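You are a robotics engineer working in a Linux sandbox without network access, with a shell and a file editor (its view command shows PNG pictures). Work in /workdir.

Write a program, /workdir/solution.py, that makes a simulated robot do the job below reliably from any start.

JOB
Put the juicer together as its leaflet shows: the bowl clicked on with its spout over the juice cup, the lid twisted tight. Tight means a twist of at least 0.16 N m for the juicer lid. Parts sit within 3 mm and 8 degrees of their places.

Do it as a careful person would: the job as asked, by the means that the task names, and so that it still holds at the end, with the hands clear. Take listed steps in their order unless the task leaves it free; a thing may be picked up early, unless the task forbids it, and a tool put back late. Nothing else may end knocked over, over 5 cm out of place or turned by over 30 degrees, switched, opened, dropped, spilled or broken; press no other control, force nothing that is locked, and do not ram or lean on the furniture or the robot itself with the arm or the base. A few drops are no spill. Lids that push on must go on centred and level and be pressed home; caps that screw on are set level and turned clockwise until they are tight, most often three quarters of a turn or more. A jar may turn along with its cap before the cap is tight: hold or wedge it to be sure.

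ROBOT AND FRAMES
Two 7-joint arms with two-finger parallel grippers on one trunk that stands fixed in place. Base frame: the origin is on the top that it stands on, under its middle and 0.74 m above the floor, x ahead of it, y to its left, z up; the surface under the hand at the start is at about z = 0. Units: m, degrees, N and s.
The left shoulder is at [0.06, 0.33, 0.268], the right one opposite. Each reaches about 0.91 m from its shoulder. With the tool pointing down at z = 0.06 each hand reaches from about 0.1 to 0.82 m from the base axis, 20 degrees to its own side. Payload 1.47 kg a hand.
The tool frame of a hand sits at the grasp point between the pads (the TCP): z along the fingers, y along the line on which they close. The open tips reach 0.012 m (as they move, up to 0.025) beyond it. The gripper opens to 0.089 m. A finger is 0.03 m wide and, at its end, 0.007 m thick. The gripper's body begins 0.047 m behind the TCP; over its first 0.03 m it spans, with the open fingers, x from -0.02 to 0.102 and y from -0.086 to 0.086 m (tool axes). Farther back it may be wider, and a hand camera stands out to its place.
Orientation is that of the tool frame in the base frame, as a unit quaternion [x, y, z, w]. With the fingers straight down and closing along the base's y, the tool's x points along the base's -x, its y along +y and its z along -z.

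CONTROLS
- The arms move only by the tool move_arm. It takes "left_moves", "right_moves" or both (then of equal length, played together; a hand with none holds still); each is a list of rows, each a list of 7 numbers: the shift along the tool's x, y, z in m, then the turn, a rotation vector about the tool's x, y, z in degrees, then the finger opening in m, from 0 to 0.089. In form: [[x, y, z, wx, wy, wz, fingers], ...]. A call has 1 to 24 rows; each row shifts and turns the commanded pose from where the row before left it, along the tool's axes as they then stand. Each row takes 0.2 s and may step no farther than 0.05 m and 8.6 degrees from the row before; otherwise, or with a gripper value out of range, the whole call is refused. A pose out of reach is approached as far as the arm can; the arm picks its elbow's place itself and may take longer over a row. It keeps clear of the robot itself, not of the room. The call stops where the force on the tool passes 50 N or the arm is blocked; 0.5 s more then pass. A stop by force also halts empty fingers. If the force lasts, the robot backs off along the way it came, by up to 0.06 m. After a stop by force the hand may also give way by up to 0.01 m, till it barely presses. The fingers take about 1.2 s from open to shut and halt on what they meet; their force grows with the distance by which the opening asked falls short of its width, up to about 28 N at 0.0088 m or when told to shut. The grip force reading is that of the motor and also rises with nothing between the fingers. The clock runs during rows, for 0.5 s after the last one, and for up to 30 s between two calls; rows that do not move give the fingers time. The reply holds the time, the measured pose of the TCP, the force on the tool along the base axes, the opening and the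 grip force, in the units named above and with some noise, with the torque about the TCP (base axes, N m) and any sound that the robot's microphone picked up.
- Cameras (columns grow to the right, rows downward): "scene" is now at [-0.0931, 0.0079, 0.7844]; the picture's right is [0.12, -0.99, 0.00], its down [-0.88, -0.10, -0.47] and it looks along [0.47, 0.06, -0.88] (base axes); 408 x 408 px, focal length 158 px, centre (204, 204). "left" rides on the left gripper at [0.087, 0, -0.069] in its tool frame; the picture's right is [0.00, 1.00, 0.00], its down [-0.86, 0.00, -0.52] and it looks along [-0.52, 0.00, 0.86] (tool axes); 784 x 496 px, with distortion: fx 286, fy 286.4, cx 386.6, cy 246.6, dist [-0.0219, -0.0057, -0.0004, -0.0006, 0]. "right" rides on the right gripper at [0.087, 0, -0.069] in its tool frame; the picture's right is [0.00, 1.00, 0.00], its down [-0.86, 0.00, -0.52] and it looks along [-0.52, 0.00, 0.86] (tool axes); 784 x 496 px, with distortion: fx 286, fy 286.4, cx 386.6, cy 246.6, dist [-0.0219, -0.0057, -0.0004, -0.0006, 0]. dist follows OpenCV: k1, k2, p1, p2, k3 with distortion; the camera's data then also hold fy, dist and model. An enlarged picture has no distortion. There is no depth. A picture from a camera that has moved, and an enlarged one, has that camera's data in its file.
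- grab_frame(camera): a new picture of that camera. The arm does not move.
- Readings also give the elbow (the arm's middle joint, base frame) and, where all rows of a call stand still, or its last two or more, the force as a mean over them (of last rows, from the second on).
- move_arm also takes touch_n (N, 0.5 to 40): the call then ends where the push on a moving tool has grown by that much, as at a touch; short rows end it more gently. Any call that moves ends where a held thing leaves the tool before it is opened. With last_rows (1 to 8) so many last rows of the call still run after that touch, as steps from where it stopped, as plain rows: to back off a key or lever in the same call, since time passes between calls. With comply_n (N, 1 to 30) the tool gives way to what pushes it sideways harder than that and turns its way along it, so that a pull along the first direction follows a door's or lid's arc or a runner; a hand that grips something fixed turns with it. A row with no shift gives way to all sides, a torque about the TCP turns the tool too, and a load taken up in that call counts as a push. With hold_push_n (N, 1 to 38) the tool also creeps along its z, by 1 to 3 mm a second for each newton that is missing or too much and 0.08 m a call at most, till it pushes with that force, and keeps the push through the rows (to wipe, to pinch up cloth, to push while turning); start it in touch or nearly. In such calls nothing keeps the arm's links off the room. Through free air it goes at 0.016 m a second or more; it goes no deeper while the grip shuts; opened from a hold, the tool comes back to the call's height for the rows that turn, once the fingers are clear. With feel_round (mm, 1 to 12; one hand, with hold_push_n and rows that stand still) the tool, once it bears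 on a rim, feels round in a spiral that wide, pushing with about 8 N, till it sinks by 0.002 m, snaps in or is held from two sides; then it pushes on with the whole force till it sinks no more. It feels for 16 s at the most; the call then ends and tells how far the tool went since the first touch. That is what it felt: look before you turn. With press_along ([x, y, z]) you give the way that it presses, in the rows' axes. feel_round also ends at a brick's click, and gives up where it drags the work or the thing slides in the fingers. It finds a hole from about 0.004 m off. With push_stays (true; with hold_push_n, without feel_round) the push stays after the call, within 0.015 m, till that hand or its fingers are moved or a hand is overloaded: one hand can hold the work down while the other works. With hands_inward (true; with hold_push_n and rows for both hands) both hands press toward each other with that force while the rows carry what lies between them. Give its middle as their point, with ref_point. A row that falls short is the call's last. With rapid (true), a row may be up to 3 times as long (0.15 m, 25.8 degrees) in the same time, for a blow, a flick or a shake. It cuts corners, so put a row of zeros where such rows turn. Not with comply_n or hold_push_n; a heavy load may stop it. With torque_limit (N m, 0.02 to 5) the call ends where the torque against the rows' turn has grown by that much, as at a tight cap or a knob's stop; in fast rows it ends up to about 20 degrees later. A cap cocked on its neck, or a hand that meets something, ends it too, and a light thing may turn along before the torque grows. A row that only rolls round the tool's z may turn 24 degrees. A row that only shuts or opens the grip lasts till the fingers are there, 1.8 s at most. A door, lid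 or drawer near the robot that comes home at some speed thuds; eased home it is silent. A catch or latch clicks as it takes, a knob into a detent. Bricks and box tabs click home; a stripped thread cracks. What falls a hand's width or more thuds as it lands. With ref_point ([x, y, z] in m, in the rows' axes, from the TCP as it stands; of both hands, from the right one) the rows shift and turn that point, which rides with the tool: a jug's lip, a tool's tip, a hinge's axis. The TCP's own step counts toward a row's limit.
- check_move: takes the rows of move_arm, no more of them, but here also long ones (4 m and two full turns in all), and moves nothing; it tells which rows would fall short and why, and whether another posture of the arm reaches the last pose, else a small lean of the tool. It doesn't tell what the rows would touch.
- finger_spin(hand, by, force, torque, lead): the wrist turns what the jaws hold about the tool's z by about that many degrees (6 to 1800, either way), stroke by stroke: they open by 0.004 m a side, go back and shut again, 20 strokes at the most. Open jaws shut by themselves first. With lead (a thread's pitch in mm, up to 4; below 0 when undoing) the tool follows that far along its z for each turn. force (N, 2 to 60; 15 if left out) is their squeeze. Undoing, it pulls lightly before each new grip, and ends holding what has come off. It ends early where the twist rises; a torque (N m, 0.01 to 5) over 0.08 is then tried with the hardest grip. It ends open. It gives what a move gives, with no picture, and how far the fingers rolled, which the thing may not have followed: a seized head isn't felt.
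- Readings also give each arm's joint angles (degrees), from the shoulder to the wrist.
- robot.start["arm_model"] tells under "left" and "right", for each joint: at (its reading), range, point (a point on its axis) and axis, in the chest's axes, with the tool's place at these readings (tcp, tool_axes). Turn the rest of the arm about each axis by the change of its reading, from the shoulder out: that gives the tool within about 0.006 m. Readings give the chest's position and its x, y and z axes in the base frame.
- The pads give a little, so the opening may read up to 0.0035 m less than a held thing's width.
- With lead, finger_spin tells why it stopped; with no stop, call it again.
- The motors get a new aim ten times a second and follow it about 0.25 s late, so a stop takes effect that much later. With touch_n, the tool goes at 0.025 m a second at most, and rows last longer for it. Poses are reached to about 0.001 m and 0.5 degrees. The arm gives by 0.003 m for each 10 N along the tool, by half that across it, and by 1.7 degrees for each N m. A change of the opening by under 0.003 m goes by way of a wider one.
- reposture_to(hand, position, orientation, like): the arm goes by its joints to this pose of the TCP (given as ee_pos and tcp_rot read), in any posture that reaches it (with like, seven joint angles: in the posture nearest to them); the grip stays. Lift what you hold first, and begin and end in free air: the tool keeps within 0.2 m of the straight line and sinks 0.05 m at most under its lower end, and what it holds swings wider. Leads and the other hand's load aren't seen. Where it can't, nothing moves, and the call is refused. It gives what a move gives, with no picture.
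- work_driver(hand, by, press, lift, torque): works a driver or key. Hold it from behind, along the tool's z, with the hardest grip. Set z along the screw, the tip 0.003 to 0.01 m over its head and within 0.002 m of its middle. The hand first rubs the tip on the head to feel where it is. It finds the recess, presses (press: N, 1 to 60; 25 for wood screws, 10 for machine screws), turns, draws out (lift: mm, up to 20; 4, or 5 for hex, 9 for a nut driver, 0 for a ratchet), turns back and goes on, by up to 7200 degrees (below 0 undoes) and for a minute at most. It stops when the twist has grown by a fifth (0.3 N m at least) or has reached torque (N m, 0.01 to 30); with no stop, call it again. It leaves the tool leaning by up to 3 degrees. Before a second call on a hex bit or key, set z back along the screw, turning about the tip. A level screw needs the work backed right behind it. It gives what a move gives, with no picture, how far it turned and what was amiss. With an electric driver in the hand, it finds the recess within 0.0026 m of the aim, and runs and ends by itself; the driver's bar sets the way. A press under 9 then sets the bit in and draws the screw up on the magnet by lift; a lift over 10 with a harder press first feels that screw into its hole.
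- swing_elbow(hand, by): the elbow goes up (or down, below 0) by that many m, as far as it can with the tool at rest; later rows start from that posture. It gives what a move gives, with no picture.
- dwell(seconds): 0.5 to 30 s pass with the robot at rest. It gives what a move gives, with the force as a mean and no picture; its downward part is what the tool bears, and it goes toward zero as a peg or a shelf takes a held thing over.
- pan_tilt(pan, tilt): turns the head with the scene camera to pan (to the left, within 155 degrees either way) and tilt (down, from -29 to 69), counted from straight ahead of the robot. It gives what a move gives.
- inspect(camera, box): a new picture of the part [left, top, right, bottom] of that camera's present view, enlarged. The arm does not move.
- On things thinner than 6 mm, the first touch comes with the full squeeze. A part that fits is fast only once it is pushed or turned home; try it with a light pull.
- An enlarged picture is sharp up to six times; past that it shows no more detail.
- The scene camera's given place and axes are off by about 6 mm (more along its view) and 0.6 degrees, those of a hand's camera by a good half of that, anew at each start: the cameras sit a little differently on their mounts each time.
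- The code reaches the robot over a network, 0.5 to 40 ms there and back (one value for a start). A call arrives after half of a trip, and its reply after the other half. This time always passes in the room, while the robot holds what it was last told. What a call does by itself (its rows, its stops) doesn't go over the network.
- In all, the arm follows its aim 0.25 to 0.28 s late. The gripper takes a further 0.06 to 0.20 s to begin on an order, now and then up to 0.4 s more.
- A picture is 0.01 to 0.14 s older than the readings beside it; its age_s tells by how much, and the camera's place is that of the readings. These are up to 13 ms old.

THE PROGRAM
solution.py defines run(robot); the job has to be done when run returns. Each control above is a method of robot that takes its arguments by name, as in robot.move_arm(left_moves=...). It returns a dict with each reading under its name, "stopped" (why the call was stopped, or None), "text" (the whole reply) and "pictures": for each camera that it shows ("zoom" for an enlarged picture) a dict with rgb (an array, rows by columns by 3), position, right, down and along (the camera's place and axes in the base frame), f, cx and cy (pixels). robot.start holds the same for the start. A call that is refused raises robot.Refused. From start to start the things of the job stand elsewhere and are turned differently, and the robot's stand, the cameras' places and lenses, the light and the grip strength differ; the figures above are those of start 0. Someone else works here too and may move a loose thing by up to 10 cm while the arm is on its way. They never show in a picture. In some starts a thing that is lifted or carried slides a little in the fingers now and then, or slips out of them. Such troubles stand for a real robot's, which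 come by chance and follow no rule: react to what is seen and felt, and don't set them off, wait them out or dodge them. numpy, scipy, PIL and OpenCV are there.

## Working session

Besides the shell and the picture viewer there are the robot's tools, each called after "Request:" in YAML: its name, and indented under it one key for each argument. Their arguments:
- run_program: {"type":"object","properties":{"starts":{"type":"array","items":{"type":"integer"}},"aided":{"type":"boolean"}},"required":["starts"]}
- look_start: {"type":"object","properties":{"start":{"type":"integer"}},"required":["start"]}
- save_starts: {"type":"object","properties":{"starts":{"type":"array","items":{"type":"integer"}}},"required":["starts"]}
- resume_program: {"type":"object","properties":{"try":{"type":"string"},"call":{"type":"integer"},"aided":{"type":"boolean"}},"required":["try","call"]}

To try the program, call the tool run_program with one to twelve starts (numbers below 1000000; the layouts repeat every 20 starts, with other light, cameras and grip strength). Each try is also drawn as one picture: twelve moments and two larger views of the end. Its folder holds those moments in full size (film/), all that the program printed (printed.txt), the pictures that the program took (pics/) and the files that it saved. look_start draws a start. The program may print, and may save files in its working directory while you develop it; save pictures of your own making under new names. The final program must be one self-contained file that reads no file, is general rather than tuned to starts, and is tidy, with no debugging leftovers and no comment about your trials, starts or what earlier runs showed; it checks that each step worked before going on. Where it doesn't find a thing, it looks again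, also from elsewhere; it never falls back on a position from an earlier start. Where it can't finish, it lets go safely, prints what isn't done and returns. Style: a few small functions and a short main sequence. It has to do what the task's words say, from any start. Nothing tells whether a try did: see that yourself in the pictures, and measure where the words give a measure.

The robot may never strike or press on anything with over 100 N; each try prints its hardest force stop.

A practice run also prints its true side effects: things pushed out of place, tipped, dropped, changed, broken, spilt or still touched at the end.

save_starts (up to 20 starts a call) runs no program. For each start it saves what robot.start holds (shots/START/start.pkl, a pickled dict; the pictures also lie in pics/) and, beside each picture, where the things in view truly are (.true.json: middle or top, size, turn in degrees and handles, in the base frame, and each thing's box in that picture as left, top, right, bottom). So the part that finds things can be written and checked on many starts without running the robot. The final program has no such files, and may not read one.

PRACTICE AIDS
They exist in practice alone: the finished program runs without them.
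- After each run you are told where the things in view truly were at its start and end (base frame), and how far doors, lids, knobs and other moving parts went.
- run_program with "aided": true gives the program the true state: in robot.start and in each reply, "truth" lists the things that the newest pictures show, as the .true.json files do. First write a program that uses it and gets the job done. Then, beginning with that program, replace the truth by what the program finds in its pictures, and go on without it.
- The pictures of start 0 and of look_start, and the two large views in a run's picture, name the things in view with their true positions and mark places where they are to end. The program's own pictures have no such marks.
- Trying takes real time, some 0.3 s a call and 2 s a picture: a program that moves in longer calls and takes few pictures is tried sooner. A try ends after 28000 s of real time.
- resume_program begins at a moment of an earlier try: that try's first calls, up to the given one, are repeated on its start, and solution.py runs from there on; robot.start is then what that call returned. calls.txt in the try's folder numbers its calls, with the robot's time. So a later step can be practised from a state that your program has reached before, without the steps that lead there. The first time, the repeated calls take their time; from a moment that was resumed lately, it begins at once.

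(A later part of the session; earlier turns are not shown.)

Request:
run_program:
  starts: [220,221,222,223,224,225,226,227,228,229,247,234]
  aided: true

```text
start 220: the program ran to its end; ended at 426 s after 264 calls; force stops 0; side effects: none; picture: runs/049_start220/film.png
truly, at the start (base frame, m): juicer base middle [0.271, -0.068, 0.066], turned -114.0 degrees; wiper cage middle [0.26, 0.393, 0.042], turned 152.0 degrees; juicer sieve middle [0.412, -0.4, 0.043], turned -85.0 degrees; auger middle [0.219, -0.237, 0.043], turned 93.0 degrees; pusher middle [0.202, 0.509, 0.042], turned 73.0 degrees; juice cup middle [0.282, 0.111, 0.033], turned 53.0 degrees; juicing bowl middle [0.378, -0.281, 0.047], turned -85.0 degrees; juicer lid middle [0.403, 0.35, 0.041], turned -90.0 degrees; juicer leaflet middle [0.496, 0.05, 0.133], turned -90.0 degrees; right juicer tray middle [0.306, -0.333, 0.006], turned -85.0 degrees
truly, at the end (base frame, m): juicer base middle [0.271, -0.068, 0.066], turned -114.0 degrees; wiper cage middle [0.303, -0.083, 0.142], turned 73.0 degrees; juicer sieve middle [0.302, -0.083, 0.143], turned -28.0 degrees; pusher middle [0.304, -0.084, 0.225], turned 97.0 degrees; juice cup middle [0.213, -0.042, 0.042], turned 132.0 degrees; juicing bowl middle [0.274, -0.09, 0.143], turned -115.0 degrees; juicer lid middle [0.304, -0.083, 0.21], turned 90.0 degrees; left juicer tray middle [0.308, 0.415, 0.006], turned -90.0 degrees; right juicer tray middle [0.306, -0.333, 0.006], turned -85.0 degrees
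the juice cup is in place
the juicing bowl is in place
the wiper cage is in place
the juicer sieve is in place
the auger is in place
the juicer lid is in place
the pusher is in place

start 221: the program ran to its end; ended at 560 s after 342 calls; force stops 0; side effects: none; picture: runs/049_start221/film.png
truly, at the start (base frame, m): juicer base middle [0.241, 0.176, 0.066], turned -31.0 degrees; wiper cage middle [0.366, 0.589, 0.042], turned -90.0 degrees; juicer sieve middle [0.445, -0.305, 0.043], turned -89.0 degrees; auger middle [0.177, -0.003, 0.039], turned -122.0 degrees; pusher middle [0.168, 0.494, 0.042], turned 107.0 degrees; juicing bowl middle [0.419, -0.184, 0.047], turned -89.0 degrees; juicer lid middle [0.362, 0.459, 0.041], turned -90.0 degrees; juicer leaflet middle [0.5, 0.139, 0.133], turned -90.0 degrees; left juicer tray middle [0.267, 0.524, 0.006], turned -90.0 degrees; right juicer tray middle [0.344, -0.232, 0.006], turned -89.0 degrees; blue striped towel middle [0.412, 0.791, 0.029], its own corners [[0.422, 0.844, 0.005], [0.375, 0.71, 0.005], [0.429, 0.754, 0.047], [0.487, 0.891, 0.014]], 21% lying open
truly, at the end (base frame, m): juicer base middle [0.241, 0.176, 0.066], turned -31.0 degrees; wiper cage middle [0.26, 0.206, 0.142], turned 173.0 degrees; juicer sieve middle [0.26, 0.206, 0.143], turned -12.0 degrees; pusher middle [0.26, 0.207, 0.226], turned 21.0 degrees; juice cup middle [0.209, 0.121, 0.042], turned -49.0 degrees; juicing bowl middle [0.264, 0.177, 0.143], turned -30.0 degrees; juicer lid middle [0.26, 0.207, 0.211], turned 161.0 degrees; right juicer tray middle [0.344, -0.232, 0.006], turned -89.0 degrees
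the juice cup is in place
the juicing bowl is in place
the wiper cage is in place
the juicer sieve has slid in the fingers; trying again
the juicer sieve is in place
the auger has left the fingers; trying again
the auger is in place
the juicer lid is in place
the pusher is in place

start 222: the program ran to its end; ended at 431 s after 263 calls; force stops 0; side effects: none; picture: runs/049_start222/film.png
truly, at the start (base frame, m): juicer base middle [0.315, 0.224, 0.066], turned 123.0 degrees; wiper cage middle [0.406, 0.594, 0.042], turned -17.0 degrees; juicer sieve middle [0.272, -0.3, 0.043], turned -91.0 degrees; auger middle [0.437, -0.142, 0.043], turned 87.0 degrees; pusher middle [0.301, 0.402, 0.042], turned 17.0 degrees; juice cup middle [0.244, 0.545, 0.037], turned 152.0 degrees; juicing bowl middle [0.257, -0.136, 0.047], turned 166.0 degrees; juicer lid middle [0.453, 0.45, 0.041], turned -90.0 degrees; juicer leaflet middle [0.546, 0.15, 0.133], turned -90.0 degrees; left juicer tray middle [0.358, 0.515, 0.006], turned -90.0 degrees; right juicer tray middle [0.358, -0.215, 0.006], turned -90.0 degrees
truly, at the end (base frame, m): juicer base middle [0.315, 0.224, 0.066], turned 123.0 degrees; wiper cage middle [0.283, 0.204, 0.142], turned -86.0 degrees; juicer sieve middle [0.282, 0.204, 0.143], turned -33.0 degrees; pusher middle [0.283, 0.204, 0.226], turned -31.0 degrees; juice cup middle [0.368, 0.259, 0.042], turned 130.0 degrees; juicing bowl middle [0.294, 0.233, 0.143], turned 123.0 degrees; juicer lid middle [0.284, 0.204, 0.211], turned 156.0 degrees; left juicer tray middle [0.358, 0.515, 0.006], turned -90.0 degrees; right juicer tray middle [0.358, -0.215, 0.006], turned -90.0 degrees
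the juice cup is in place
the juicing bowl is in place
the wiper cage is in place
the juicer sieve is in place
the auger is in place
the juicer lid is not where it was; trying again
the juicer lid is in place
the pusher is in place

start 223: the program ran to its end; ended at 468 s after 284 calls; force stops 0; side effects: none; picture: runs/049_start223/film.png
truly, at the start (base frame, m): juicer base middle [0.293, 0.168, 0.066], turned -153.0 degrees; wiper cage middle [0.455, 0.528, 0.042], turned -92.0 degrees; juicer sieve middle [0.481, -0.365, 0.043], turned 144.0 degrees; auger middle [0.287, -0.423, 0.039], turned 135.0 degrees; pusher middle [0.268, 0.383, 0.042], turned 41.0 degrees; juice cup middle [0.324, 0.491, 0.037], turned 58.0 degrees; juicing bowl middle [0.321, -0.175, 0.047], turned 112.0 degrees; juicer lid middle [0.445, 0.399, 0.041], turned -92.0 degrees; right juicer tray middle [0.358, -0.265, 0.006], turned -90.0 degrees; juicer leaflet middle [0.546, 0.1, 0.133], turned -90.0 degrees; left juicer tray middle [0.352, 0.467, 0.006], turned -92.0 degrees
truly, at the end (base frame, m): juicer base middle [0.293, 0.168, 0.066], turned -153.0 degrees; wiper cage middle [0.31, 0.134, 0.142], turned -155.0 degrees; juicer sieve middle [0.31, 0.133, 0.143], turned -159.0 degrees; pusher middle [0.31, 0.135, 0.225], turned -19.0 degrees; juice cup middle [0.265, 0.223, 0.042], turned -35.0 degrees; juicing bowl middle [0.281, 0.148, 0.143], turned -153.0 degrees; juicer lid middle [0.309, 0.135, 0.21], turned 101.0 degrees; left juicer tray middle [0.352, 0.467, 0.006], turned -92.0 degrees; right juicer tray middle [0.358, -0.265, 0.006], turned -90.0 degrees
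the juice cup is in place
the juicing bowl is in place
the wiper cage is in place
the fingers met something at the juicer sieve; trying again
the juicer sieve is in place
the auger is in place
the juicer lid is in place
the pusher is in place

start 224: the program ran to its end; ended at 459 s after 286 calls; force stops 0; side effects: none; picture: runs/049_start224/film.png
truly, at the start (base frame, m): juicer base middle [0.307, 0.217, 0.066], turned -104.0 degrees; wiper cage middle [0.466, 0.528, 0.042], turned -90.0 degrees; juicer sieve middle [0.441, -0.284, 0.043], turned -94.0 degrees; auger middle [0.295, -0.354, 0.043], turned 15.0 degrees; pusher middle [0.555, 0.559, 0.038], turned -174.0 degrees; juice cup middle [0.352, 0.389, 0.037], turned -127.0 degrees; juicing bowl middle [0.23, -0.004, 0.043], turned -141.0 degrees; juicer lid middle [0.461, 0.398, 0.041], turned -90.0 degrees; juicer leaflet middle [0.546, 0.1, 0.133], turned -90.0 degrees; left juicer tray middle [0.366, 0.463, 0.006], turned -90.0 degrees; right juicer tray middle [0.352, -0.287, 0.006], turned -84.0 degrees
truly, at the end (base frame, m): juicer base middle [0.307, 0.217, 0.066], turned -104.0 degrees; wiper cage middle [0.343, 0.207, 0.142], turned -139.0 degrees; juicer sieve middle [0.343, 0.207, 0.143], turned -37.0 degrees; pusher middle [0.343, 0.207, 0.225], turned -116.0 degrees; juice cup middle [0.245, 0.233, 0.042], turned -174.0 degrees; juicing bowl middle [0.314, 0.195, 0.143], turned -104.0 degrees; juicer lid middle [0.342, 0.208, 0.21], turned 106.0 degrees; right juicer tray middle [0.352, -0.287, 0.006], turned -84.0 degrees; left juicer tray middle [0.366, 0.463, 0.006], turned -90.0 degrees
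the juice cup is in place
the juicing bowl is in place
the wiper cage is in place
the juicer sieve is in place
the auger is in place
the juicer lid has left the fingers; trying again
the juicer lid is in place
the pusher is in place

start 225: the program ran to its end; ended at 507 s after 337 calls; force stops 0; side effects: none; picture: runs/049_start225/film.png
truly, at the start (base frame, m): juicer base middle [0.294, 0.204, 0.066], turned -116.0 degrees; wiper cage middle [0.408, 0.548, 0.042], turned -23.0 degrees; juicer sieve middle [0.498, -0.208, 0.043], turned -46.0 degrees; auger middle [0.327, -0.303, 0.043], turned -45.0 degrees; pusher middle [0.276, 0.513, 0.042], turned -21.0 degrees; juice cup middle [0.245, 0.382, 0.037], turned 120.0 degrees; juicing bowl middle [0.292, -0.082, 0.045], turned -30.0 degrees; juicer lid middle [0.453, 0.4, 0.041], turned -90.0 degrees; left juicer tray middle [0.358, 0.465, 0.006], turned -90.0 degrees; juicer leaflet middle [0.546, 0.1, 0.133], turned -90.0 degrees; blue striped towel middle [0.462, 0.741, 0.029], its own corners [[0.472, 0.794, 0.005], [0.425, 0.659, 0.005], [0.479, 0.704, 0.047], [0.537, 0.841, 0.014]], 21% lying open; laundry basket middle [0.253, 0.735, 0.055], turned -90.0 degrees; pink t-shirt middle [0.245, 0.746, 0.034], its own corners (two of the hem, then the upper outer ends) [[0.281, 0.686, 0.006], [0.26, 0.727, 0.005], [0.295, 0.823, 0.009], [0.154, 0.703, 0.005]], the middle of its top edge [0.201, 0.821, 0.013], 24% lying open
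truly, at the end (base frame, m): juicer base middle [0.294, 0.204, 0.066], turned -116.0 degrees; wiper cage middle [0.327, 0.188, 0.142], turned -86.0 degrees; juicer sieve middle [0.328, 0.188, 0.143], turned 6.0 degrees; pusher middle [0.327, 0.188, 0.226], turned -85.0 degrees; juice cup middle [0.238, 0.232, 0.042], turned 31.0 degrees; juicing bowl middle [0.297, 0.182, 0.143], turned -115.0 degrees; juicer lid middle [0.327, 0.188, 0.211], turned 124.0 degrees; left juicer tray middle [0.358, 0.465, 0.006], turned -90.0 degrees; right juicer tray middle [0.369, -0.268, 0.006], turned -89.0 degrees
the juice cup lies otherwise than it seemed; trying again
the juice cup lies otherwise than it seemed; trying again
the juice cup has slid in the fingers; trying again
the juice cup is in place
the fingers met something at the juicing bowl; trying again
the juicing bowl is in place
the wiper cage is in place
the juicer sieve is in place
the auger is in place
the juicer lid is in place
the pusher is in place

start 226: the program ran to its end; ended at 502 s after 315 calls; force stops 0; side effects: none; picture: runs/049_start226/film.png
truly, at the start (base frame, m): juicer base middle [0.25, 0.025, 0.066], turned -118.0 degrees; wiper cage middle [0.458, 0.5, 0.042], turned -90.0 degrees; juicer sieve middle [0.461, -0.4, 0.043], turned -83.0 degrees; auger middle [0.17, -0.148, 0.039], turned -14.0 degrees; pusher middle [0.563, 0.466, 0.038], turned -20.0 degrees; juice cup middle [0.381, 0.392, 0.037], turned 38.0 degrees; juicing bowl middle [0.247, -0.337, 0.047], turned -119.0 degrees; juicer lid middle [0.325, 0.239, 0.037], turned -142.0 degrees; right juicer tray middle [0.353, -0.337, 0.006], turned -83.0 degrees; juicer leaflet middle [0.55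, 0.065, 0.133], turned -90.0 degrees
truly, at the end (base frame, m): juicer base middle [0.25, 0.025, 0.066], turned -118.0 degrees; wiper cage middle [0.281, 0.007, 0.142], turned -170.0 degrees; juicer sieve middle [0.28, 0.008, 0.143], turned -14.0 degrees; pusher middle [0.282, 0.007, 0.226], turned -136.0 degrees; juice cup middle [0.194, 0.054, 0.042], turned -10.0 degrees; juicing bowl middle [0.252, 0.002, 0.143], turned -118.0 degrees; juicer lid middle [0.282, 0.007, 0.211], turned 132.0 degrees; right juicer tray middle [0.353, -0.337, 0.006], turned -83.0 degrees; left juicer tray middle [0.358, 0.435, 0.006], turned -90.0 degrees
the juice cup is in place
the juicing bowl is in place
the wiper cage is in place
the juicer sieve is in place
the auger is in place
the juicer lid is in place
the pusher is in place

start 227: the program ran to its end; ended at 455 s after 297 calls; force stops 0; side effects: none; picture: runs/049_start227/film.png
truly, at the start (base frame, m): juicer base middle [0.191, 0.107, 0.066], turned 49.0 degrees; wiper cage middle [0.426, 0.498, 0.042], turned -13.0 degrees; juicer sieve middle [0.32, -0.427, 0.043], turned -67.0 degrees; auger middle [0.541, -0.304, 0.039], turned 115.0 degrees; pusher middle [0.24, 0.446, 0.042], turned -105.0 degrees; juice cup middle [0.267, 0.346, 0.037], turned -104.0 degrees; juicing bowl middle [0.293, -0.25, 0.047], turned -165.0 degrees; juicer lid middle [0.408, 0.35, 0.041], turned -90.0 degrees; juicer leaflet middle [0.496, 0.05, 0.133], turned -90.0 degrees; left juicer tray middle [0.313, 0.415, 0.006], turned -90.0 degrees; right juicer tray middle [0.35, -0.33, 0.006], turned -95.0 degrees
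truly, at the end (base frame, m): juicer base middle [0.191, 0.107, 0.066], turned 49.0 degrees; wiper cage middle [0.164, 0.13, 0.142], turned -95.0 degrees; juicer sieve middle [0.165, 0.13, 0.143], turned -95.0 degrees; auger middle [0.235, -0.052, 0.039], turned -132.0 degrees; pusher middle [0.24, 0.446, 0.042], turned -105.0 degrees; juice cup middle [0.24, 0.066, 0.042], turned -124.0 degrees; juicing bowl middle [0.194, 0.13, 0.143], turned 50.0 degrees; juicer lid middle [0.408, 0.35, 0.041], turned -90.0 degrees; right juicer tray middle [0.351, -0.335, 0.006], turned -96.0 degrees; left juicer tray middle [0.313, 0.415, 0.006], turned -90.0 degrees
the juice cup is in place
the juicing bowl is in place
the wiper cage is in place
the juicer sieve is in place
the auger lies otherwise than it seemed; trying again
the auger needs another grip; trying again
the right hand did not get through; trying again
the right hand did not get through; trying again
the right hand did not get through; trying again
the auger needs another grip; trying again
Not done: auger, juicer lid, pusher, as the right hand does not get clear

start 228: the program ran to its end; ended at 559 s after 348 calls; force stops 0; side effects: none; picture: runs/049_start228/film.png
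truly, at the start (base frame, m): juicer base middle [0.296, 0.085, 0.066], turned -35.0 degrees; wiper cage middle [0.457, 0.486, 0.042], turned -88.0 degrees; juicer sieve middle [0.307, -0.114, 0.039], turned -148.0 degrees; auger middle [0.294, -0.308, 0.043], turned 80.0 degrees; pusher middle [0.259, 0.512, 0.042], turned 145.0 degrees; juice cup middle [0.349, 0.466, 0.037], turned -171.0 degrees; juicing bowl middle [0.485, -0.3, 0.047], turned 6.0 degrees; juicer lid middle [0.455, 0.356, 0.041], turned -88.0 degrees; juicer leaflet middle [0.546, 0.05, 0.133], turned -90.0 degrees; right juicer tray middle [0.381, -0.315, 0.006], turned -90.0 degrees; left juicer tray middle [0.359, 0.419, 0.006], turned -88.0 degrees
truly, at the end (base frame, m): juicer base middle [0.296, 0.085, 0.066], turned -35.0 degrees; wiper cage middle [0.317, 0.115, 0.142], turned -148.0 degrees; juicer sieve middle [0.317, 0.114, 0.143], turned -121.0 degrees; pusher middle [0.318, 0.115, 0.225], turned -165.0 degrees; juice cup middle [0.259, 0.034, 0.042], turned 54.0 degrees; juicing bowl middle [0.319, 0.084, 0.143], turned -35.0 degrees; juicer lid middle [0.317, 0.115, 0.21], turned -176.0 degrees; right juicer tray middle [0.381, -0.315, 0.006], turned -90.0 degrees; left juicer tray middle [0.359, 0.419, 0.006], turned -88.0 degrees
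the juice cup is in place
the juicing bowl is in place
the wiper cage is in place
the juicer sieve is in place
the auger does not go in; trying again
the auger is in place
the juicer lid is in place
the pusher is in place

start 229: the program ran to its end; ended at 461 s after 276 calls; force stops 0; side effects: none; picture: runs/049_start229/film.png
truly, at the start (base frame, m): juicer base middle [0.299, 0.154, 0.066], turned 134.0 degrees; wiper cage middle [0.476, 0.528, 0.042], turned -90.0 degrees; juicer sieve middle [0.413, -0.362, 0.043], turned -70.0 degrees; auger middle [0.28, -0.352, 0.043], turned -79.0 degrees; pusher middle [0.348, 0.359, 0.042], turned 34.0 degrees; juice cup middle [0.304, 0.541, 0.037], turned 179.0 degrees; juicing bowl middle [0.325, -0.212, 0.047], turned -89.0 degrees; juicer lid middle [0.472, 0.398, 0.041], turned -90.0 degrees; juicer leaflet middle [0.546, 0.1, 0.133], turned -90.0 degrees; right juicer tray middle [0.358, -0.265, 0.006], turned -90.0 degrees; left juicer tray middle [0.376, 0.463, 0.006], turned -90.0 degrees
truly, at the end (base frame, m): juicer base middle [0.299, 0.154, 0.066], turned 134.0 degrees; wiper cage middle [0.272, 0.128, 0.142], turned -156.0 degrees; juicer sieve middle [0.272, 0.127, 0.143], turned 4.0 degrees; pusher middle [0.273, 0.128, 0.226], turned -14.0 degrees; juice cup middle [0.345, 0.199, 0.042], turned -83.0 degrees; juicing bowl middle [0.277, 0.159, 0.143], turned 134.0 degrees; juicer lid middle [0.273, 0.129, 0.211], turned 116.0 degrees; left juicer tray middle [0.376, 0.463, 0.006], turned -90.0 degrees; right juicer tray middle [0.358, -0.265, 0.006], turned -90.0 degrees
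the juice cup is in place
the juicing bowl is in place
the wiper cage is in place
the juicer sieve is in place
the auger is in place
the juicer lid is in place
the pusher is in place

start 247: the program ran to its end; ended at 485 s after 286 calls; force stops 0; side effects: none; picture: runs/049_start247/film.png
truly, at the start (base frame, m): juicer base middle [0.191, 0.107, 0.066], turned 49.0 degrees; wiper cage middle [0.426, 0.499, 0.042], turned -13.0 degrees; juicer sieve middle [0.32, -0.427, 0.043], turned -67.0 degrees; auger middle [0.541, -0.304, 0.039], turned 115.0 degrees; pusher middle [0.24, 0.447, 0.042], turned -105.0 degrees; juice cup middle [0.267, 0.346, 0.037], turned -104.0 degrees; juicing bowl middle [0.293, -0.25, 0.047], turned -165.0 degrees; juicer lid middle [0.408, 0.351, 0.041], turned -90.0 degrees; juicer leaflet middle [0.496, 0.05, 0.133], turned -90.0 degrees; right juicer tray middle [0.351, -0.33, 0.006], turned -95.0 degrees; left juicer tray middle [0.313, 0.415, 0.006], turned -90.0 degrees
truly, at the end (base frame, m): juicer base middle [0.191, 0.107, 0.066], turned 49.0 degrees; wiper cage middle [0.164, 0.13, 0.142], turned -96.0 degrees; juicer sieve middle [0.164, 0.13, 0.143], turned -94.0 degrees; pusher middle [0.164, 0.131, 0.225], turned 163.0 degrees; juice cup middle [0.239, 0.065, 0.042], turned -121.0 degrees; juicing bowl middle [0.194, 0.13, 0.143], turned 50.0 degrees; juicer lid middle [0.163, 0.131, 0.21], turned 85.0 degrees; right juicer tray middle [0.351, -0.33, 0.006], turned -95.0 degrees; left juicer tray middle [0.313, 0.415, 0.006], turned -90.0 degrees
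the juice cup is in place
the juicing bowl is in place
the wiper cage is in place
the juicer sieve is in place
the auger is in place
the juicer lid is in place
the pusher is in place

start 234: the program ran to its end; ended at 447 s after 266 calls; force stops 0; side effects: none; picture: runs/049_start234/film.png
truly, at the start (base frame, m): juicer base middle [0.212, -0.012, 0.066], turned 5.0 degrees; wiper cage middle [0.418, 0.479, 0.042], turned -90.0 degrees; juicer sieve middle [0.446, -0.371, 0.043], turned 41.0 degrees; auger middle [0.218, -0.373, 0.043], turned 54.0 degrees; pusher middle [0.209, 0.396, 0.042], turned 142.0 degrees; juice cup middle [0.345, 0.056, 0.033], turned 102.0 degrees; juicing bowl middle [0.293, -0.24, 0.047], turned 95.0 degrees; juicer lid middle [0.236, 0.185, 0.037], turned -171.0 degrees; juicer leaflet middle [0.496, 0.05, 0.133], turned -90.0 degrees; right juicer tray middle [0.323, -0.326, 0.006], turned -93.0 degrees; left juicer tray middle [0.308, 0.415, 0.006], turned -90.0 degrees
truly, at the end (base frame, m): juicer base middle [0.212, -0.012, 0.066], turned 5.0 degrees; wiper cage middle [0.208, 0.024, 0.142], turned 173.0 degrees; juicer sieve middle [0.207, 0.024, 0.143], turned 116.0 degrees; pusher middle [0.209, 0.024, 0.225], turned 54.0 degrees; juice cup middle [0.218, -0.075, 0.042], turned 6.0 degrees; juicing bowl middle [0.23, 0.002, 0.143], turned 6.0 degrees; juicer lid middle [0.209, 0.024, 0.21], turned 116.0 degrees; right juicer tray middle [0.323, -0.326, 0.006], turned -93.0 degrees; left juicer tray middle [0.308, 0.415, 0.006], turned -90.0 degrees
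the juice cup is in place
the juicing bowl is in place
the wiper cage is in place
the juicer sieve is in place
the auger is in place
the juicer lid is in place
the pusher is in place
```

```bash
cd /workdir; for d in runs/049_*; do echo "== $d $(grep END $d/log.txt | cut -c1-170)"; grep -B1 TEXT $d/log.txt | grep -v '^--' | cut -c1-210 | head -12; done
```

```text
== runs/049_start220 END  cup 0.2/0 t0 bowl 1.3/0 t0 dy-1 cage 1.4/0 t0 ieve 2.3/0 t0 uger 0.4/0 t0  lid 0.4/0 t0 sher 1.2/0 t0
== runs/049_start221 END  cup 0.9/0 t0 bowl 0.7/0 t0 dy1 cage 1.3/0 t0 ieve 1.3/0 t0 uger 0.4/0 t0  lid 0.4/1 t0 sher 0.4/1 t0
== runs/049_start222 END  cup 0.5/0 t0 bowl 0.6/0 t0 dy0 cage 1.4/0 t0 ieve 2.4/0 t0 uger 1.4/0 t0  lid 0.4/1 t0 sher 1.4/1 t0
== runs/049_start223 END  cup 1.8/0 t0 bowl 1.4/0 t0 dy0 cage 1.5/0 t0 ieve 2.5/0 t0 uger 1.6/0 t0  lid 0.7/0 t0 sher 0.6/0 t0
== runs/049_start224 END  cup 0.7/0 t0 bowl 1.5/0 t0 dy0 cage 1.3/0 t0 ieve 1.3/0 t0 uger 1.2/0 t0  lid 0.4/0 t0 sher 1.3/0 t0
== runs/049_start225 END  cup 1.1/0 t0 bowl 1.1/0 t0 dy1 cage 0.2/0 t0 ieve 1.2/0 t0 uger 0.8/0 t0  lid 0.2/1 t0 sher 0.2/1 t0
== runs/049_start226 END  cup 0.8/0 t0 bowl 1.0/0 t0 dy0 cage 1.5/0 t0 ieve 2.2/0 t0 uger 0.9/0 t0  lid 0.9/1 t0 sher 0.9/1 t0
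== runs/049_start227 END  cup 1.3/0 t0 bowl 0.7/0 t0 dy1 cage 1.1/0 t0 ieve 1.8/0 t0 uger 196.4/-104 t0  lid 328.3/-169 t0 sher 324.2/-183 t0
49 118s r measure_base>calibrate>travel (136.3 160.7 268.4 y-138 t0.1) F [-0.2, 0.0, 0.2] Tz -0.02 w88.8 J 46 5 36 106 -3 70 41 Ez0.56  
  TEXT right hand out of reach, approached as far as the arm can: row 5 (row 5: the arm would meet the other arm; short by 0.023 m and 0.0 degrees)
56 137s r measure_base>calibrate>travel (152.6 159.6 246.4 y-13 t0.4) F [1.0, 0.7, 0.7] Tz -0.01 w88.8 J 44 6 37 108 -4 68 -84 Ez0.56  
  TEXT right hand out of reach, approached as far as the arm can: row 13 (row 13: the arm would meet the other arm; short by 0.026 m and 3.0 degrees)
217 382s r approach>travel (437.5 -337.6 276.2 y-144 t11.3) F [0.4, 0.1, -0.1] Tz -0.02 w76.7 J -135 -24 124 91 -171 -80 133 Ez0.53 STOP  4 (right hand): the arm was blocked (forearm on something outside); the 
  TEXT the right forearm leant on something, up to 47 N
  TEXT stopped in row 4 (right hand): the arm was blocked (forearm on something outside); the commanded pose is now the measured one
229 391s r approach>travel (451.9 -338.0 296.5 y-147 t4.8) F [-1.4, -0.1, 0.7] Tz 0.02 w77.0 J -134 -31 109 87 -154 -86 121 Ez0.51 STOP  7 (right hand): the arm was blocked (forearm on something outside); the c
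  TEXT the right forearm leant on something, up to 55 N
  TEXT stopped in row 7 (right hand): the arm was blocked (forearm on something outside); the commanded pose is now the measured one
230 392s r let_go (448.7 -337.3 298.0 y-147 t5.4) F [1.0, -0.3, -0.2] Tz -0.01 w77.0 J -134 -31 109 87 -155 -87 121 Ez0.51 STOP  2 (right hand): the arm was blocked (forearm on something outside); the commanded
  TEXT the right forearm leant on something, up to 65 N
== runs/049_start228 END  cup 1.2/0 t0 bowl 1.1/0 t0 dy0 cage 0.1/0 t0 ieve 0.9/0 t0 uger 0.9/0 t0  lid 0.1/0 t0 sher 1.1/0 t0
== runs/049_start229 END  cup 0.9/0 t0 bowl 0.8/0 t0 dy0 cage 1.0/0 t0 ieve 1.8/0 t0 uger 0.8/0 t0  lid 0.4/1 t0 sher 0.7/1 t0
== runs/049_start234 END  cup 0.5/-0 t0 bowl 1.0/-0 t0 dy1 cage 0.9/-0 t0 ieve 1.9/-0 t0 uger 0.7/-0 t0  lid 0.4/-0 t0 sher 0.4/-0 t0
== runs/049_start247 END  cup 0.3/0 t0 bowl 0.7/0 t0 dy1 cage 1.1/0 t0 ieve 1.1/0 t0 uger 0.5/0 t0  lid 0.5/0 t0 sher 0.5/0 t0
47 111s r measure_base>calibrate>travel (137.6 160.6 237.8 y-138 t0.1) F [0.3, 0.2, -0.6] Tz -0.03 w88.8 J 39 7 44 110 -5 66 42 Ez0.56  
  TEXT right hand out of reach, approached as far as the arm can: row 6 (row 6: the arm would meet the other arm; short by 0.027 m and 0.0 degrees)
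166 316s r check>nudge (152.9 140.0 166.8 y-38 t0.2) F [1.1, -1.3, 0.3] Tz -0.01 w0.1 J 44 7 36 121 -5 54 -59 Ez0.55  
  TEXT right hand out of reach, approached as far as the arm can: row 4 (row 4: the arm would meet the other arm; short by 0.004 m and 0.0 degrees)
```

```bash
cd /workdir && awk '/PLAN auger/{f=1} f' runs/049_start227/log.txt | cut -c1-200 | sed -E 's/STOP +[0-9]+ \(right hand\): /STOP /' | head -120
```

```text
PLAN auger right 0 (531.3 -301.8 1.5 y-170 t0.0) lean 10
174 326s r approach>travel (163.2 129.8 234.7 y180 t0.3) F [-0.5, -0.6, -0.5] Tz -0.04 w42.5 J 25 0 53 116 0 64 78 Ez0.56  
175 331s r approach>travel (522.8 -288.1 159.2 y-50 t9.9) F [0.2, 0.5, -1.1] Tz -0.06 w42.5 J 8 1 0 130 -12 45 -114 Ez0.56  
  SIGHT auger (540.4 -304.3 -1.0 y-170 t0.0) d(-0.6 -0.3 -1.0) Tt0 0.83 6
PRINT the auger lies otherwise than it seemed; trying again
177 333s r let_go (515.8 -280.4 218.8 y-50 t10.1) F [0.9, 0.2, -0.2] Tz 0.0 w42.5 J 9 -5 1 126 -10 54 -115 Ez0.56  
178 335s l survey>overview>fingers (430.5 460.0 420.2 y180 t8.0) F [-0.1, -1.2, 0.7] Tz 0.02 w88.9 J 19 -24 -29 108 -10 86 -9 Ez0.55  
179 339s r survey>overview>park>travel (430.5 -299.7 419.8 y180 t8.0) F [0.5, -0.7, 0.3] Tz 0.01 w42.5 J -8 -25 9 112 4 86 1 Ez0.55  
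180 340s r survey>overview>fingers (430.4 -299.8 419.7 y180 t8.0) F [0.2, 0.6, 0.7] Tz -0.04 w88.7 J -7 -25 9 111 4 86 1 Ez0.55  
PLAN auger right 1 (540.4 -304.3 -1.0 y-170 t0.0) lean 40
185 344s r approach>travel (444.4 -300.6 342.2 y180 t16.3) F [-0.5, -0.7, -0.1] Tz 0.02 w76.7 J -7 -32 9 132 5 63 0 Ez0.55  
186 344s r approach>travel (458.6 -300.9 263.5 y180 t24.2) F [-0.4, 0.6, -0.4] Tz 0.01 w76.7 J -6 -32 10 149 6 39 0 Ez0.54  
187 345s r approach>travel (472.3 -303.6 185.7 y180 t32.5) F [0.3, -0.5, 0.1] Tz 0.02 w76.7 J -5 -24 11 162 7 9 0 Ez0.56  
188 346s r approach>travel (485.8 -303.3 149.0 y180 t40.0) F [0.1, -0.2, 0.0] Tz 0.02 w76.7 J -11 -12 18 166 6 -14 2 Ez0.56  
189 347s r approach>travel (485.2 -304.6 114.6 y180 t40.0) F [0.2, -0.1, 1.0] Tz 0.0 w76.7 J -16 -2 24 166 12 -24 -4 Ez0.56  
  SIGHT auger (540.5 -304.6 -1.3 y-170 t0.0) d(-0.5 -0.6 -1.3) Tt0 0.89 6
191 348s r approach (484.8 -304.4 114.3 y180 t40.0) F [0.3, -0.8, 0.4] Tz -0.05 w76.7 J -16 -2 24 166 12 -24 -4 Ez0.56  
192 350s r approach (507.9 -305.2 86.8 y-180 t40.0) F [-0.5, -0.1, -0.3] Tz 0.02 w76.7 J -15 9 23 161 16 -30 -10 Ez0.55  
193 352s r approach (530.6 -304.8 60.4 y-180 t40.0) F [-1.4, 0.4, 0.6] Tz -0.02 w76.7 J -13 19 21 155 18 -34 -13 Ez0.53  
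194 354s r grasp>fingers (530.2 -305.0 60.7 y-180 t40.1) F [-0.8, 0.9, 1.4] Tz 0.03 w53.5 J -13 19 21 155 18 -34 -13 Ez0.53  
195 355s r  (529.1 -304.8 80.3 y-180 t40.0) F [0.3, -0.2, -1.3] Tz 0.01 w53.5 J -13 13 22 156 18 -30 -13 Ez0.54  
  LOAD auger (539.2 -305.2 18.8 y-170 t0.2) d(-1.0 -0.2 -1.2) Tt0 0.81 53 slid 0.8
PRINT the auger needs another grip; trying again
197 357s r rest_load>put_down>travel (529.0 -304.3 104.0 y-180 t40.0) F [0.4, -0.1, -0.7] Tz 0.0 w53.5 J -13 7 22 157 18 -25 -12 Ez0.55  
198 359s r rest_load>put_down>travel (463.4 -218.5 232.8 y-151 t39.9) F [0.0, -0.9, -1.8] Tz -0.02 w53.5 J -28 -14 22 137 -125 -32 104 Ez0.56  
  MOVED right juicer tray [0.35, -0.33, 0.006] [0.351, -0.335, 0.006] 0
199 361s r rest_load>put_down>travel (418.1 -170.2 248.9 y-133 t39.9) F [0.9, 0.1, 0.1] Tz 0.01 w0.0 J -23 -16 20 138 -124 -42 92 Ez0.56 STOP the held thing left the tool; the command
200 362s r let_go>fingers (418.4 -170.1 249.3 y-133 t39.9) F [-0.3, -0.1, 0.1] Tz 0.0 w58.0 J -23 -16 20 138 -124 -42 92 Ez0.56  
201 363s r let_go>fingers (418.3 -170.1 249.2 y-133 t39.9) F [0.0, 0.4, 0.8] Tz 0.02 w68.0 J -23 -16 20 138 -124 -42 92 Ez0.56  
202 364s r let_go (391.3 -197.7 294.9 y-133 t39.9) F [0.0, 0.4, -0.6] Tz -0.04 w68.0 J -26 -23 16 136 -129 -53 96 Ez0.56  
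203 365s l survey>overview>fingers (430.4 460.1 420.1 y180 t8.0) F [0.7, -0.8, 0.0] Tz 0.01 w88.9 J 19 -24 -29 108 -10 86 -9 Ez0.55  
204 366s r survey>overview>park>travel (401.6 -224.2 326.1 y-146 t31.7) F [-0.3, -0.8, 0.0] Tz 0.03 w68.0 J -36 -24 27 124 -142 -58 123 Ez0.55  
205 368s r survey>overview>park>travel (410.8 -250.7 359.2 y-157 t23.9) F [-0.2, -0.4, -0.2] Tz -0.03 w68.0 J -47 -20 39 110 -154 -66 144 Ez0.56  
206 369s r survey>overview>park>travel (420.9 -275.6 391.9 y-169 t15.2) F [0.6, -0.9, 0.2] Tz 0.0 w68.0 J -71 -12 65 93 -164 -78 163 Ez0.56  
207 370s r survey>overview>park>travel (430.4 -299.6 419.5 y-180 t7.9) F [-0.4, 0.0, -0.2] Tz -0.01 w68.0 J -115 -17 99 77 -161 -92 167 Ez0.54  
208 371s r survey>overview>fingers (430.1 -299.9 419.6 y-180 t8.0) F [0.3, 0.3, 0.1] Tz 0.03 w88.7 J -115 -17 98 78 -161 -92 167 Ez0.54  
  FIND auger 0 0.02 (428.7 -175.8 0.8 y-150 t0.0) d(-50.3 267.2 10.8) !! Tt83
  FIND auger 0.17 0.05 (575.4 -47.8 2.1 y159 t0.0) d(96.4 395.2 12.1) !! Tt83
  FIND auger 0.17 0.13 (531.8 -50.3 23.0 y-114 t84.0) d(91.3 388.0 -2.0) !! Tt83
  FIND auger 0.17 0.11 (567.5 -53.9 78.1 y-63 t180.0) d(88.5 389.1 10.1) !! Tt83
  FIND auger 0.17 0.06 (531.8 -131.4 23.7 y88 t80.3) d(91.3 311.7 1.2) !! Tt83
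  FIND auger None 0.33 (489.3 -453.9 0.4 y-15 t0.0) d(10.3 -10.9 10.4) !! Tt83
    EXAM auger 0.54 (475.6 -482.7 23.2 y-144 t84.0) d(0.5 -1.1 -1.7) Tt83
PLAN auger right 1 (475.6 -482.7 23.2 y-144 t84.0) lean 50
215 379s r approach>travel (442.7 -322.0 336.7 y-159 t3.4) F [-0.2, 0.1, -0.5] Tz 0.0 w76.7 J -126 -28 103 85 -156 -89 137 Ez0.52  
216 380s r approach>travel>lift_elbow (442.5 -322.0 337.0 y-159 t3.8) F [0.2, 0.0, -0.2] Tz 0.01 w76.7 J -142 -17 134 83 -171 -86 152 Ez0.54  
217 382s r approach>travel (437.5 -337.6 276.2 y-144 t11.3) F [0.4, 0.1, -0.1] Tz -0.02 w76.7 J -135 -24 124 91 -171 -80 133 Ez0.53 STOP the arm was blocked (forearm on something outs
  TEXT the right forearm leant on something, up to 47 N
  TEXT stopped in row 4 (right hand): the arm was blocked (forearm on something outside); the commanded pose is now the measured one
PRINT the right hand did not get through; trying again
218 384s r let_go (444.3 -328.6 335.1 y-144 t11.4) F [-0.3, -0.1, -0.1] Tz -0.01 w76.7 J -133 -29 115 79 -165 -92 128 Ez0.51  
219 384s l survey>overview>fingers (430.4 460.0 420.1 y180 t8.0) F [0.8, -0.3, 0.4] Tz -0.01 w88.9 J 19 -24 -29 108 -10 86 -9 Ez0.55  
220 386s r survey>overview>park>travel (430.3 -299.5 419.8 y-180 t7.9) F [-0.5, -0.2, -0.6] Tz 0.0 w76.7 J -113 -23 89 78 -154 -94 161 Ez0.54  
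221 387s r survey>overview>fingers (430.4 -299.5 419.8 y-180 t8.0) F [-0.3, -0.1, -1.4] Tz -0.01 w88.6 J -113 -23 89 78 -154 -94 161 Ez0.54  
  FIND auger 0 0.39 (476.3 -483.2 22.1 y-144 t84.0) d(1.3 -1.6 -2.8) !! Tt83
    EXAM auger 0.54 (475.5 -483.3 20.8 y-143 t84.0) d(0.2 -1.7 -4.1) !! Tt83
PLAN auger right 1 (475.6 -482.7 23.2 y-144 t84.0) lean 60
229 391s r approach>travel (451.9 -338.0 296.5 y-147 t4.8) F [-1.4, -0.1, 0.7] Tz 0.02 w77.0 J -134 -31 109 87 -154 -86 121 Ez0.51 STOP the arm was blocked (forearm on something outsi
  TEXT the right forearm leant on something, up to 55 N
  TEXT stopped in row 7 (right hand): the arm was blocked (forearm on something outside); the commanded pose is now the measured one
PRINT the right hand did not get through; trying again
230 392s r let_go (448.7 -337.3 298.0 y-147 t5.4) F [1.0, -0.3, -0.2] Tz -0.01 w77.0 J -134 -31 109 87 -155 -87 121 Ez0.51 STOP the arm was blocked (forearm on something outside); the
  TEXT the right forearm leant on something, up to 65 N
  TEXT stopped in row 2 (right hand): the arm was blocked (forearm on something outside); the commanded pose is now the measured one
231 393s l survey>overview>fingers (430.4 460.1 420.1 y180 t8.0) F [-0.7, 0.1, -1.0] Tz 0.0 w88.9 J 19 -24 -29 108 -10 86 -9 Ez0.55  
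  TEXT the right forearm leant on something, up to 21 N
232 395s r survey>overview>park>travel (430.6 -300.3 419.7 y-180 t7.7) F [0.8, 0.3, 0.7] Tz -0.02 w77.0 J -114 -24 88 78 -153 -94 160 Ez0.54  
233 396s r survey>overview>fingers (430.7 -300.2 419.6 y-180 t7.7) F [0.1, -0.2, -0.1] Tz -0.04 w88.9 J -114 -24 88 78 -153 -94 160 Ez0.54  
  FIND auger 0 0.38 (474.8 -482.7 23.2 y-144 t84.0) d(0.3 -1.1 -1.7) Tt83
    EXAM auger 0.56 (475.0 -482.5 22.2 y-144 t84.0) d(0.2 -1.0 -2.7) Tt83
PLAN auger right 1 (475.6 -482.7 23.2 y-144 t84.0) lean 60
242 402s r approach>travel (440.8 -337.4 298.7 y-147 t4.6) F [0.2, 1.1, 0.0] Tz 0.0 w76.8 J -131 -28 108 90 -156 -86 122 Ez0.52 STOP the arm was blocked (forearm on something outside)
  TEXT the right forearm leant on something, up to 50 N
  TEXT stopped in row 7 (right hand): the arm was blocked (forearm on something outside); the commanded pose is now the measured one
PRINT the right hand did not get through; trying again
243 403s r let_go (445.5 -335.6 358.6 y-147 t4.6) F [-1.0, -0.3, -0.2] Tz -0.02 w76.8 J -140 -26 118 76 -160 -95 128 Ez0.52  
244 404s l survey>overview>fingers (430.4 460.0 420.1 y180 t8.0) F [1.1, 0.2, 0.0] Tz -0.02 w88.9 J 19 -24 -29 108 -10 86 -9 Ez0.55  
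245 405s r survey>overview>park>travel (429.8 -299.9 420.2 y180 t8.1) F [0.1, -1.0, -0.5] Tz -0.01 w76.8 J -113 -23 89 78 -154 -94 161 Ez0.54  
246 406s r survey>overview>fingers (429.8 -299.8 420.1 y-180 t8.1) F [-0.1, -1.0, 0.1] Tz 0.01 w89.2 J -113 -23 89 78 -154 -94 161 Ez0.54  
  FIND auger 0 0.41 (475.3 -482.7 22.5 y-144 t84.0) d(0.1 -1.1 -2.4) Tt83
    EXAM auger 0.55 (475.9 -482.8 22.5 y-144 t84.0) d(0.9 -1.3 -2.5) Tt83
PLAN auger right 1 (475.6 -482.7 23.2 y-144 t84.0) lean 60
256 410s r approach>travel (438.3 -325.2 338.4 y-160 t4.5) F [-0.4, -0.2, -0.2] Tz -0.04 w76.7 J -118 -26 96 89 -157 -85 138 Ez0.53  
257 411s r approach>travel>lift_elbow (438.1 -325.1 338.2 y-160 t4.6) F [1.2, -0.1, -0.1] Tz 0.0 w76.7 J -129 -15 119 88 -171 -82 151 Ez0.55  
258 413s r approach>travel (445.7 -350.2 257.2 y-140 t12.1) F [-0.3, 0.2, -0.2] Tz 0.02 w76.7 J -124 -25 111 98 -168 -71 126 Ez0.53  
259 414s r approach>travel>lift_elbow (446.5 -349.6 256.9 y-140 t12.1) F [-0.5, -0.7, 0.6] Tz -0.01 w76.7 J -127 -22 117 97 -172 -71 130 Ez0.53  
260 415s r approach>travel (454.2 -374.9 174.7 y-120 t21.2) F [0.9, 0.2, -0.4] Tz 0.0 w76.7 J -119 -32 108 109 -168 -53 107 Ez0.51  
261 416s r approach>travel>lift_elbow (454.1 -374.7 174.7 y-120 t21.1) F [0.1, -0.5, 0.1] Tz 0.01 w76.7 J -121 -29 113 109 -172 -53 112 Ez0.52  
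262 417s r approach>travel (461.3 -396.7 162.6 y-101 t29.3) F [-0.1, 0.8, -0.1] Tz 0.0 w76.7 J -110 -30 103 118 -174 -40 96 Ez0.51  
263 418s r approach>travel>lift_elbow (461.1 -396.8 162.6 y-101 t29.3) F [1.1, 0.3, -0.6] Tz 0.02 w76.7 J -110 -31 103 118 -174 -40 96 Ez0.51  
264 419s r approach>travel (462.4 -397.5 101.3 y-101 t29.3) F [0.5, 0.3, 0.0] Tz -0.04 w76.7 J -114 -40 105 122 -158 -33 85 Ez0.49  
  SIGHT auger (475.5 -482.0 24.1 y-144 t83.3) d(0.3 -0.5 -0.4) Tt83 0.85 3
266 420s r approach (461.9 -396.6 103.3 y-101 t28.9) F [1.0, -0.2, -0.2] Tz -0.03 w76.7 J -114 -38 105 122 -158 -33 84 Ez0.49  
267 422s r approach (469.7 -412.0 72.7 y-102 t29.0) F [0.0, -0.3, 0.6] Tz 0.01 w76.7 J -120 -42 108 122 -150 -29 76 Ez0.48  
268 424s r approach (477.5 -426.5 41.5 y-101 t28.9) F [0.4, -0.6, -0.2] Tz -0.03 w76.7 J -127 -44 114 121 -146 -26 72 Ez0.46  
269 426s r grasp>fingers (477.4 -426.5 41.6 y-101 t28.8) F [0.3, 0.1, 0.1] Tz 0.0 w53.6 J -127 -44 114 121 -146 -26 72 Ez0.46  
270 426s r  (477.0 -427.0 61.8 y-101 t28.8) F [0.2, 0.2, -2.2] Tz -0.01 w53.6 J -125 -43 111 121 -147 -28 72 Ez0.47  
  LOAD auger (474.9 -482.5 44.5 y-143 t83.4) d(-0.3 0.0 -0.1) Tt83 0.86 3 slid 0.5
PRINT the auger needs another grip; trying again
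272 428s r rest_load>put_down>travel (476.9 -427.0 81.1 y-101 t28.8) F [-0.6, -0.4, -1.1] Tz -0.02 w53.6 J -123 -41 109 120 -151 -30 75 Ez0.48  
273 429s r rest_load>put_down>travel (415.8 -332.2 97.4 y-96 t13.2) F [-0.6, 1.0, -0.2] Tz 0.04 w53.6 J -115 -16 107 132 -153 -32 68 Ez0.54  
274 431s r rest_load>put_down>travel (356.3 -239.6 106.3 y-86 t22.0) F [0.2, -0.7, -1.1] Tz 0.0 w53.6 J -121 -6 112 143 -136 -40 41 Ez0.56  
275 432s r rest_load>put_down>travel (296.3 -146.5 106.6 y-71 t41.3) F [0.4, -0.3, -1.1] Tz -0.03 w53.6 J -135 -20 130 147 -113 -62 10 Ez0.53  
276 434s r rest_load>put_down>travel (242.0 -61.4 100.7 y-60 t60.2) F [-0.2, 0.7, -0.8] Tz -0.05 w53.6 J -137 -37 148 142 -103 -80 0 Ez0.47  
277 435s r rest_load>put_down>travel (241.7 -60.9 87.8 y-60 t59.8) F [-0.6, 0.4, -0.5] Tz 0.02 w53.6 J -137 -40 148 142 -102 -80 -1 Ez0.46  
  LOAD auger (236.0 -51.3 29.0 y-90 t0.3) d(0.0 -0.5 -2.0) Tt0 0.84 53 slid 1.7
279 437s r rest_load>put_down (241.2 -61.0 78.2 y-60 t59.5) F [-0.3, 0.0, -1.2] Tz -0.01 w53.6 J -137 -42 149 141 -101 -80 -2 Ez0.46  
280 439s r rest_load>put_down (241.3 -61.2 57.1 y-60 t59.2) F [0.0, 0.1, 0.5] Tz -0.03 w53.6 J -139 -45 151 140 -99 -79 -5 Ez0.44 STOP the force on the tool changed by as much as was
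281 441s r let_go>fingers (241.3 -61.1 57.0 y-60 t59.2) F [0.0, 0.1, -0.7] Tz -0.01 w58.3 J -139 -45 151 140 -99 -79 -5 Ez0.44  
282 442s r let_go>fingers (241.3 -61.1 57.0 y-60 t59.2) F [-0.4, 0.1, -0.3] Tz 0.0 w68.5 J -139 -45 151 140 -99 -79 -5 Ez0.44  
283 443s r let_go (268.0 -105.6 87.8 y-60 t59.3) F [0.3, -0.6, -0.2] Tz 0.01 w68.5 J -141 -43 144 138 -108 -84 -2 Ez0.46  
284 444s l survey>overview>fingers (430.4 460.0 420.1 y180 t8.0) F [-0.2, -0.1, 0.6] Tz -0.02 w88.9 J 18 -24 -29 108 -10 86 -9 Ez0.56  
285 445s r survey>overview>park>travel (268.3 -106.0 152.8 y-60 t59.2) F [-0.6, 0.7, -0.1] Tz 0.03 w68.5 J -137 -31 139 139 -114 -84 8 Ez0.50  
286 446s r survey>overview>park>travel (309.9 -155.9 171.7 y-92 t46.5) F [1.1, -0.8, -0.3] Tz 0.02 w68.5 J -130 -2 120 150 -119 -58 34 Ez0.56  
287 448s r survey>overview>park>travel (352.0 -206.1 258.1 y-124 t33.3) F [0.7, 0.5, -0.8] Tz -0.03 w68.5 J -151 23 156 136 -157 -46 114 Ez0.56  
288 449s r survey>overview>park>travel (393.6 -254.4 342.2 y-154 t19.9) F [-0.3, -1.3, -0.1] Tz 0.03 w68.5 J -163 13 173 110 -175 -64 162 Ez0.57  
289 450s r survey>overview>park>travel (405.6 -272.1 366.6 y-162 t16.4) F [-0.5, 0.5, -0.3] Tz -0.01 w68.5 J -164 8 171 101 -176 -71 168 Ez0.57  
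  TEXT right hand out of reach, approached as far as the arm can: row 2 (row 2: joint 3, 5 at its end (1 is at the shoulder); short by 0.009 m and 4.0 degrees)
290 451s r survey>overview>park>travel (415.3 -282.9 384.7 y-168 t14.0) F [-0.8, -0.8, -0.5] Tz -0.01 w68.5 J -165 4 170 94 -176 -77 172 Ez0.57  
  TEXT right hand out of reach, approached as far as the arm can: row 2 (row 2: joint 3, 5 at its end (1 is at the shoulder); short by 0.021 m and 7.0 degrees)
```

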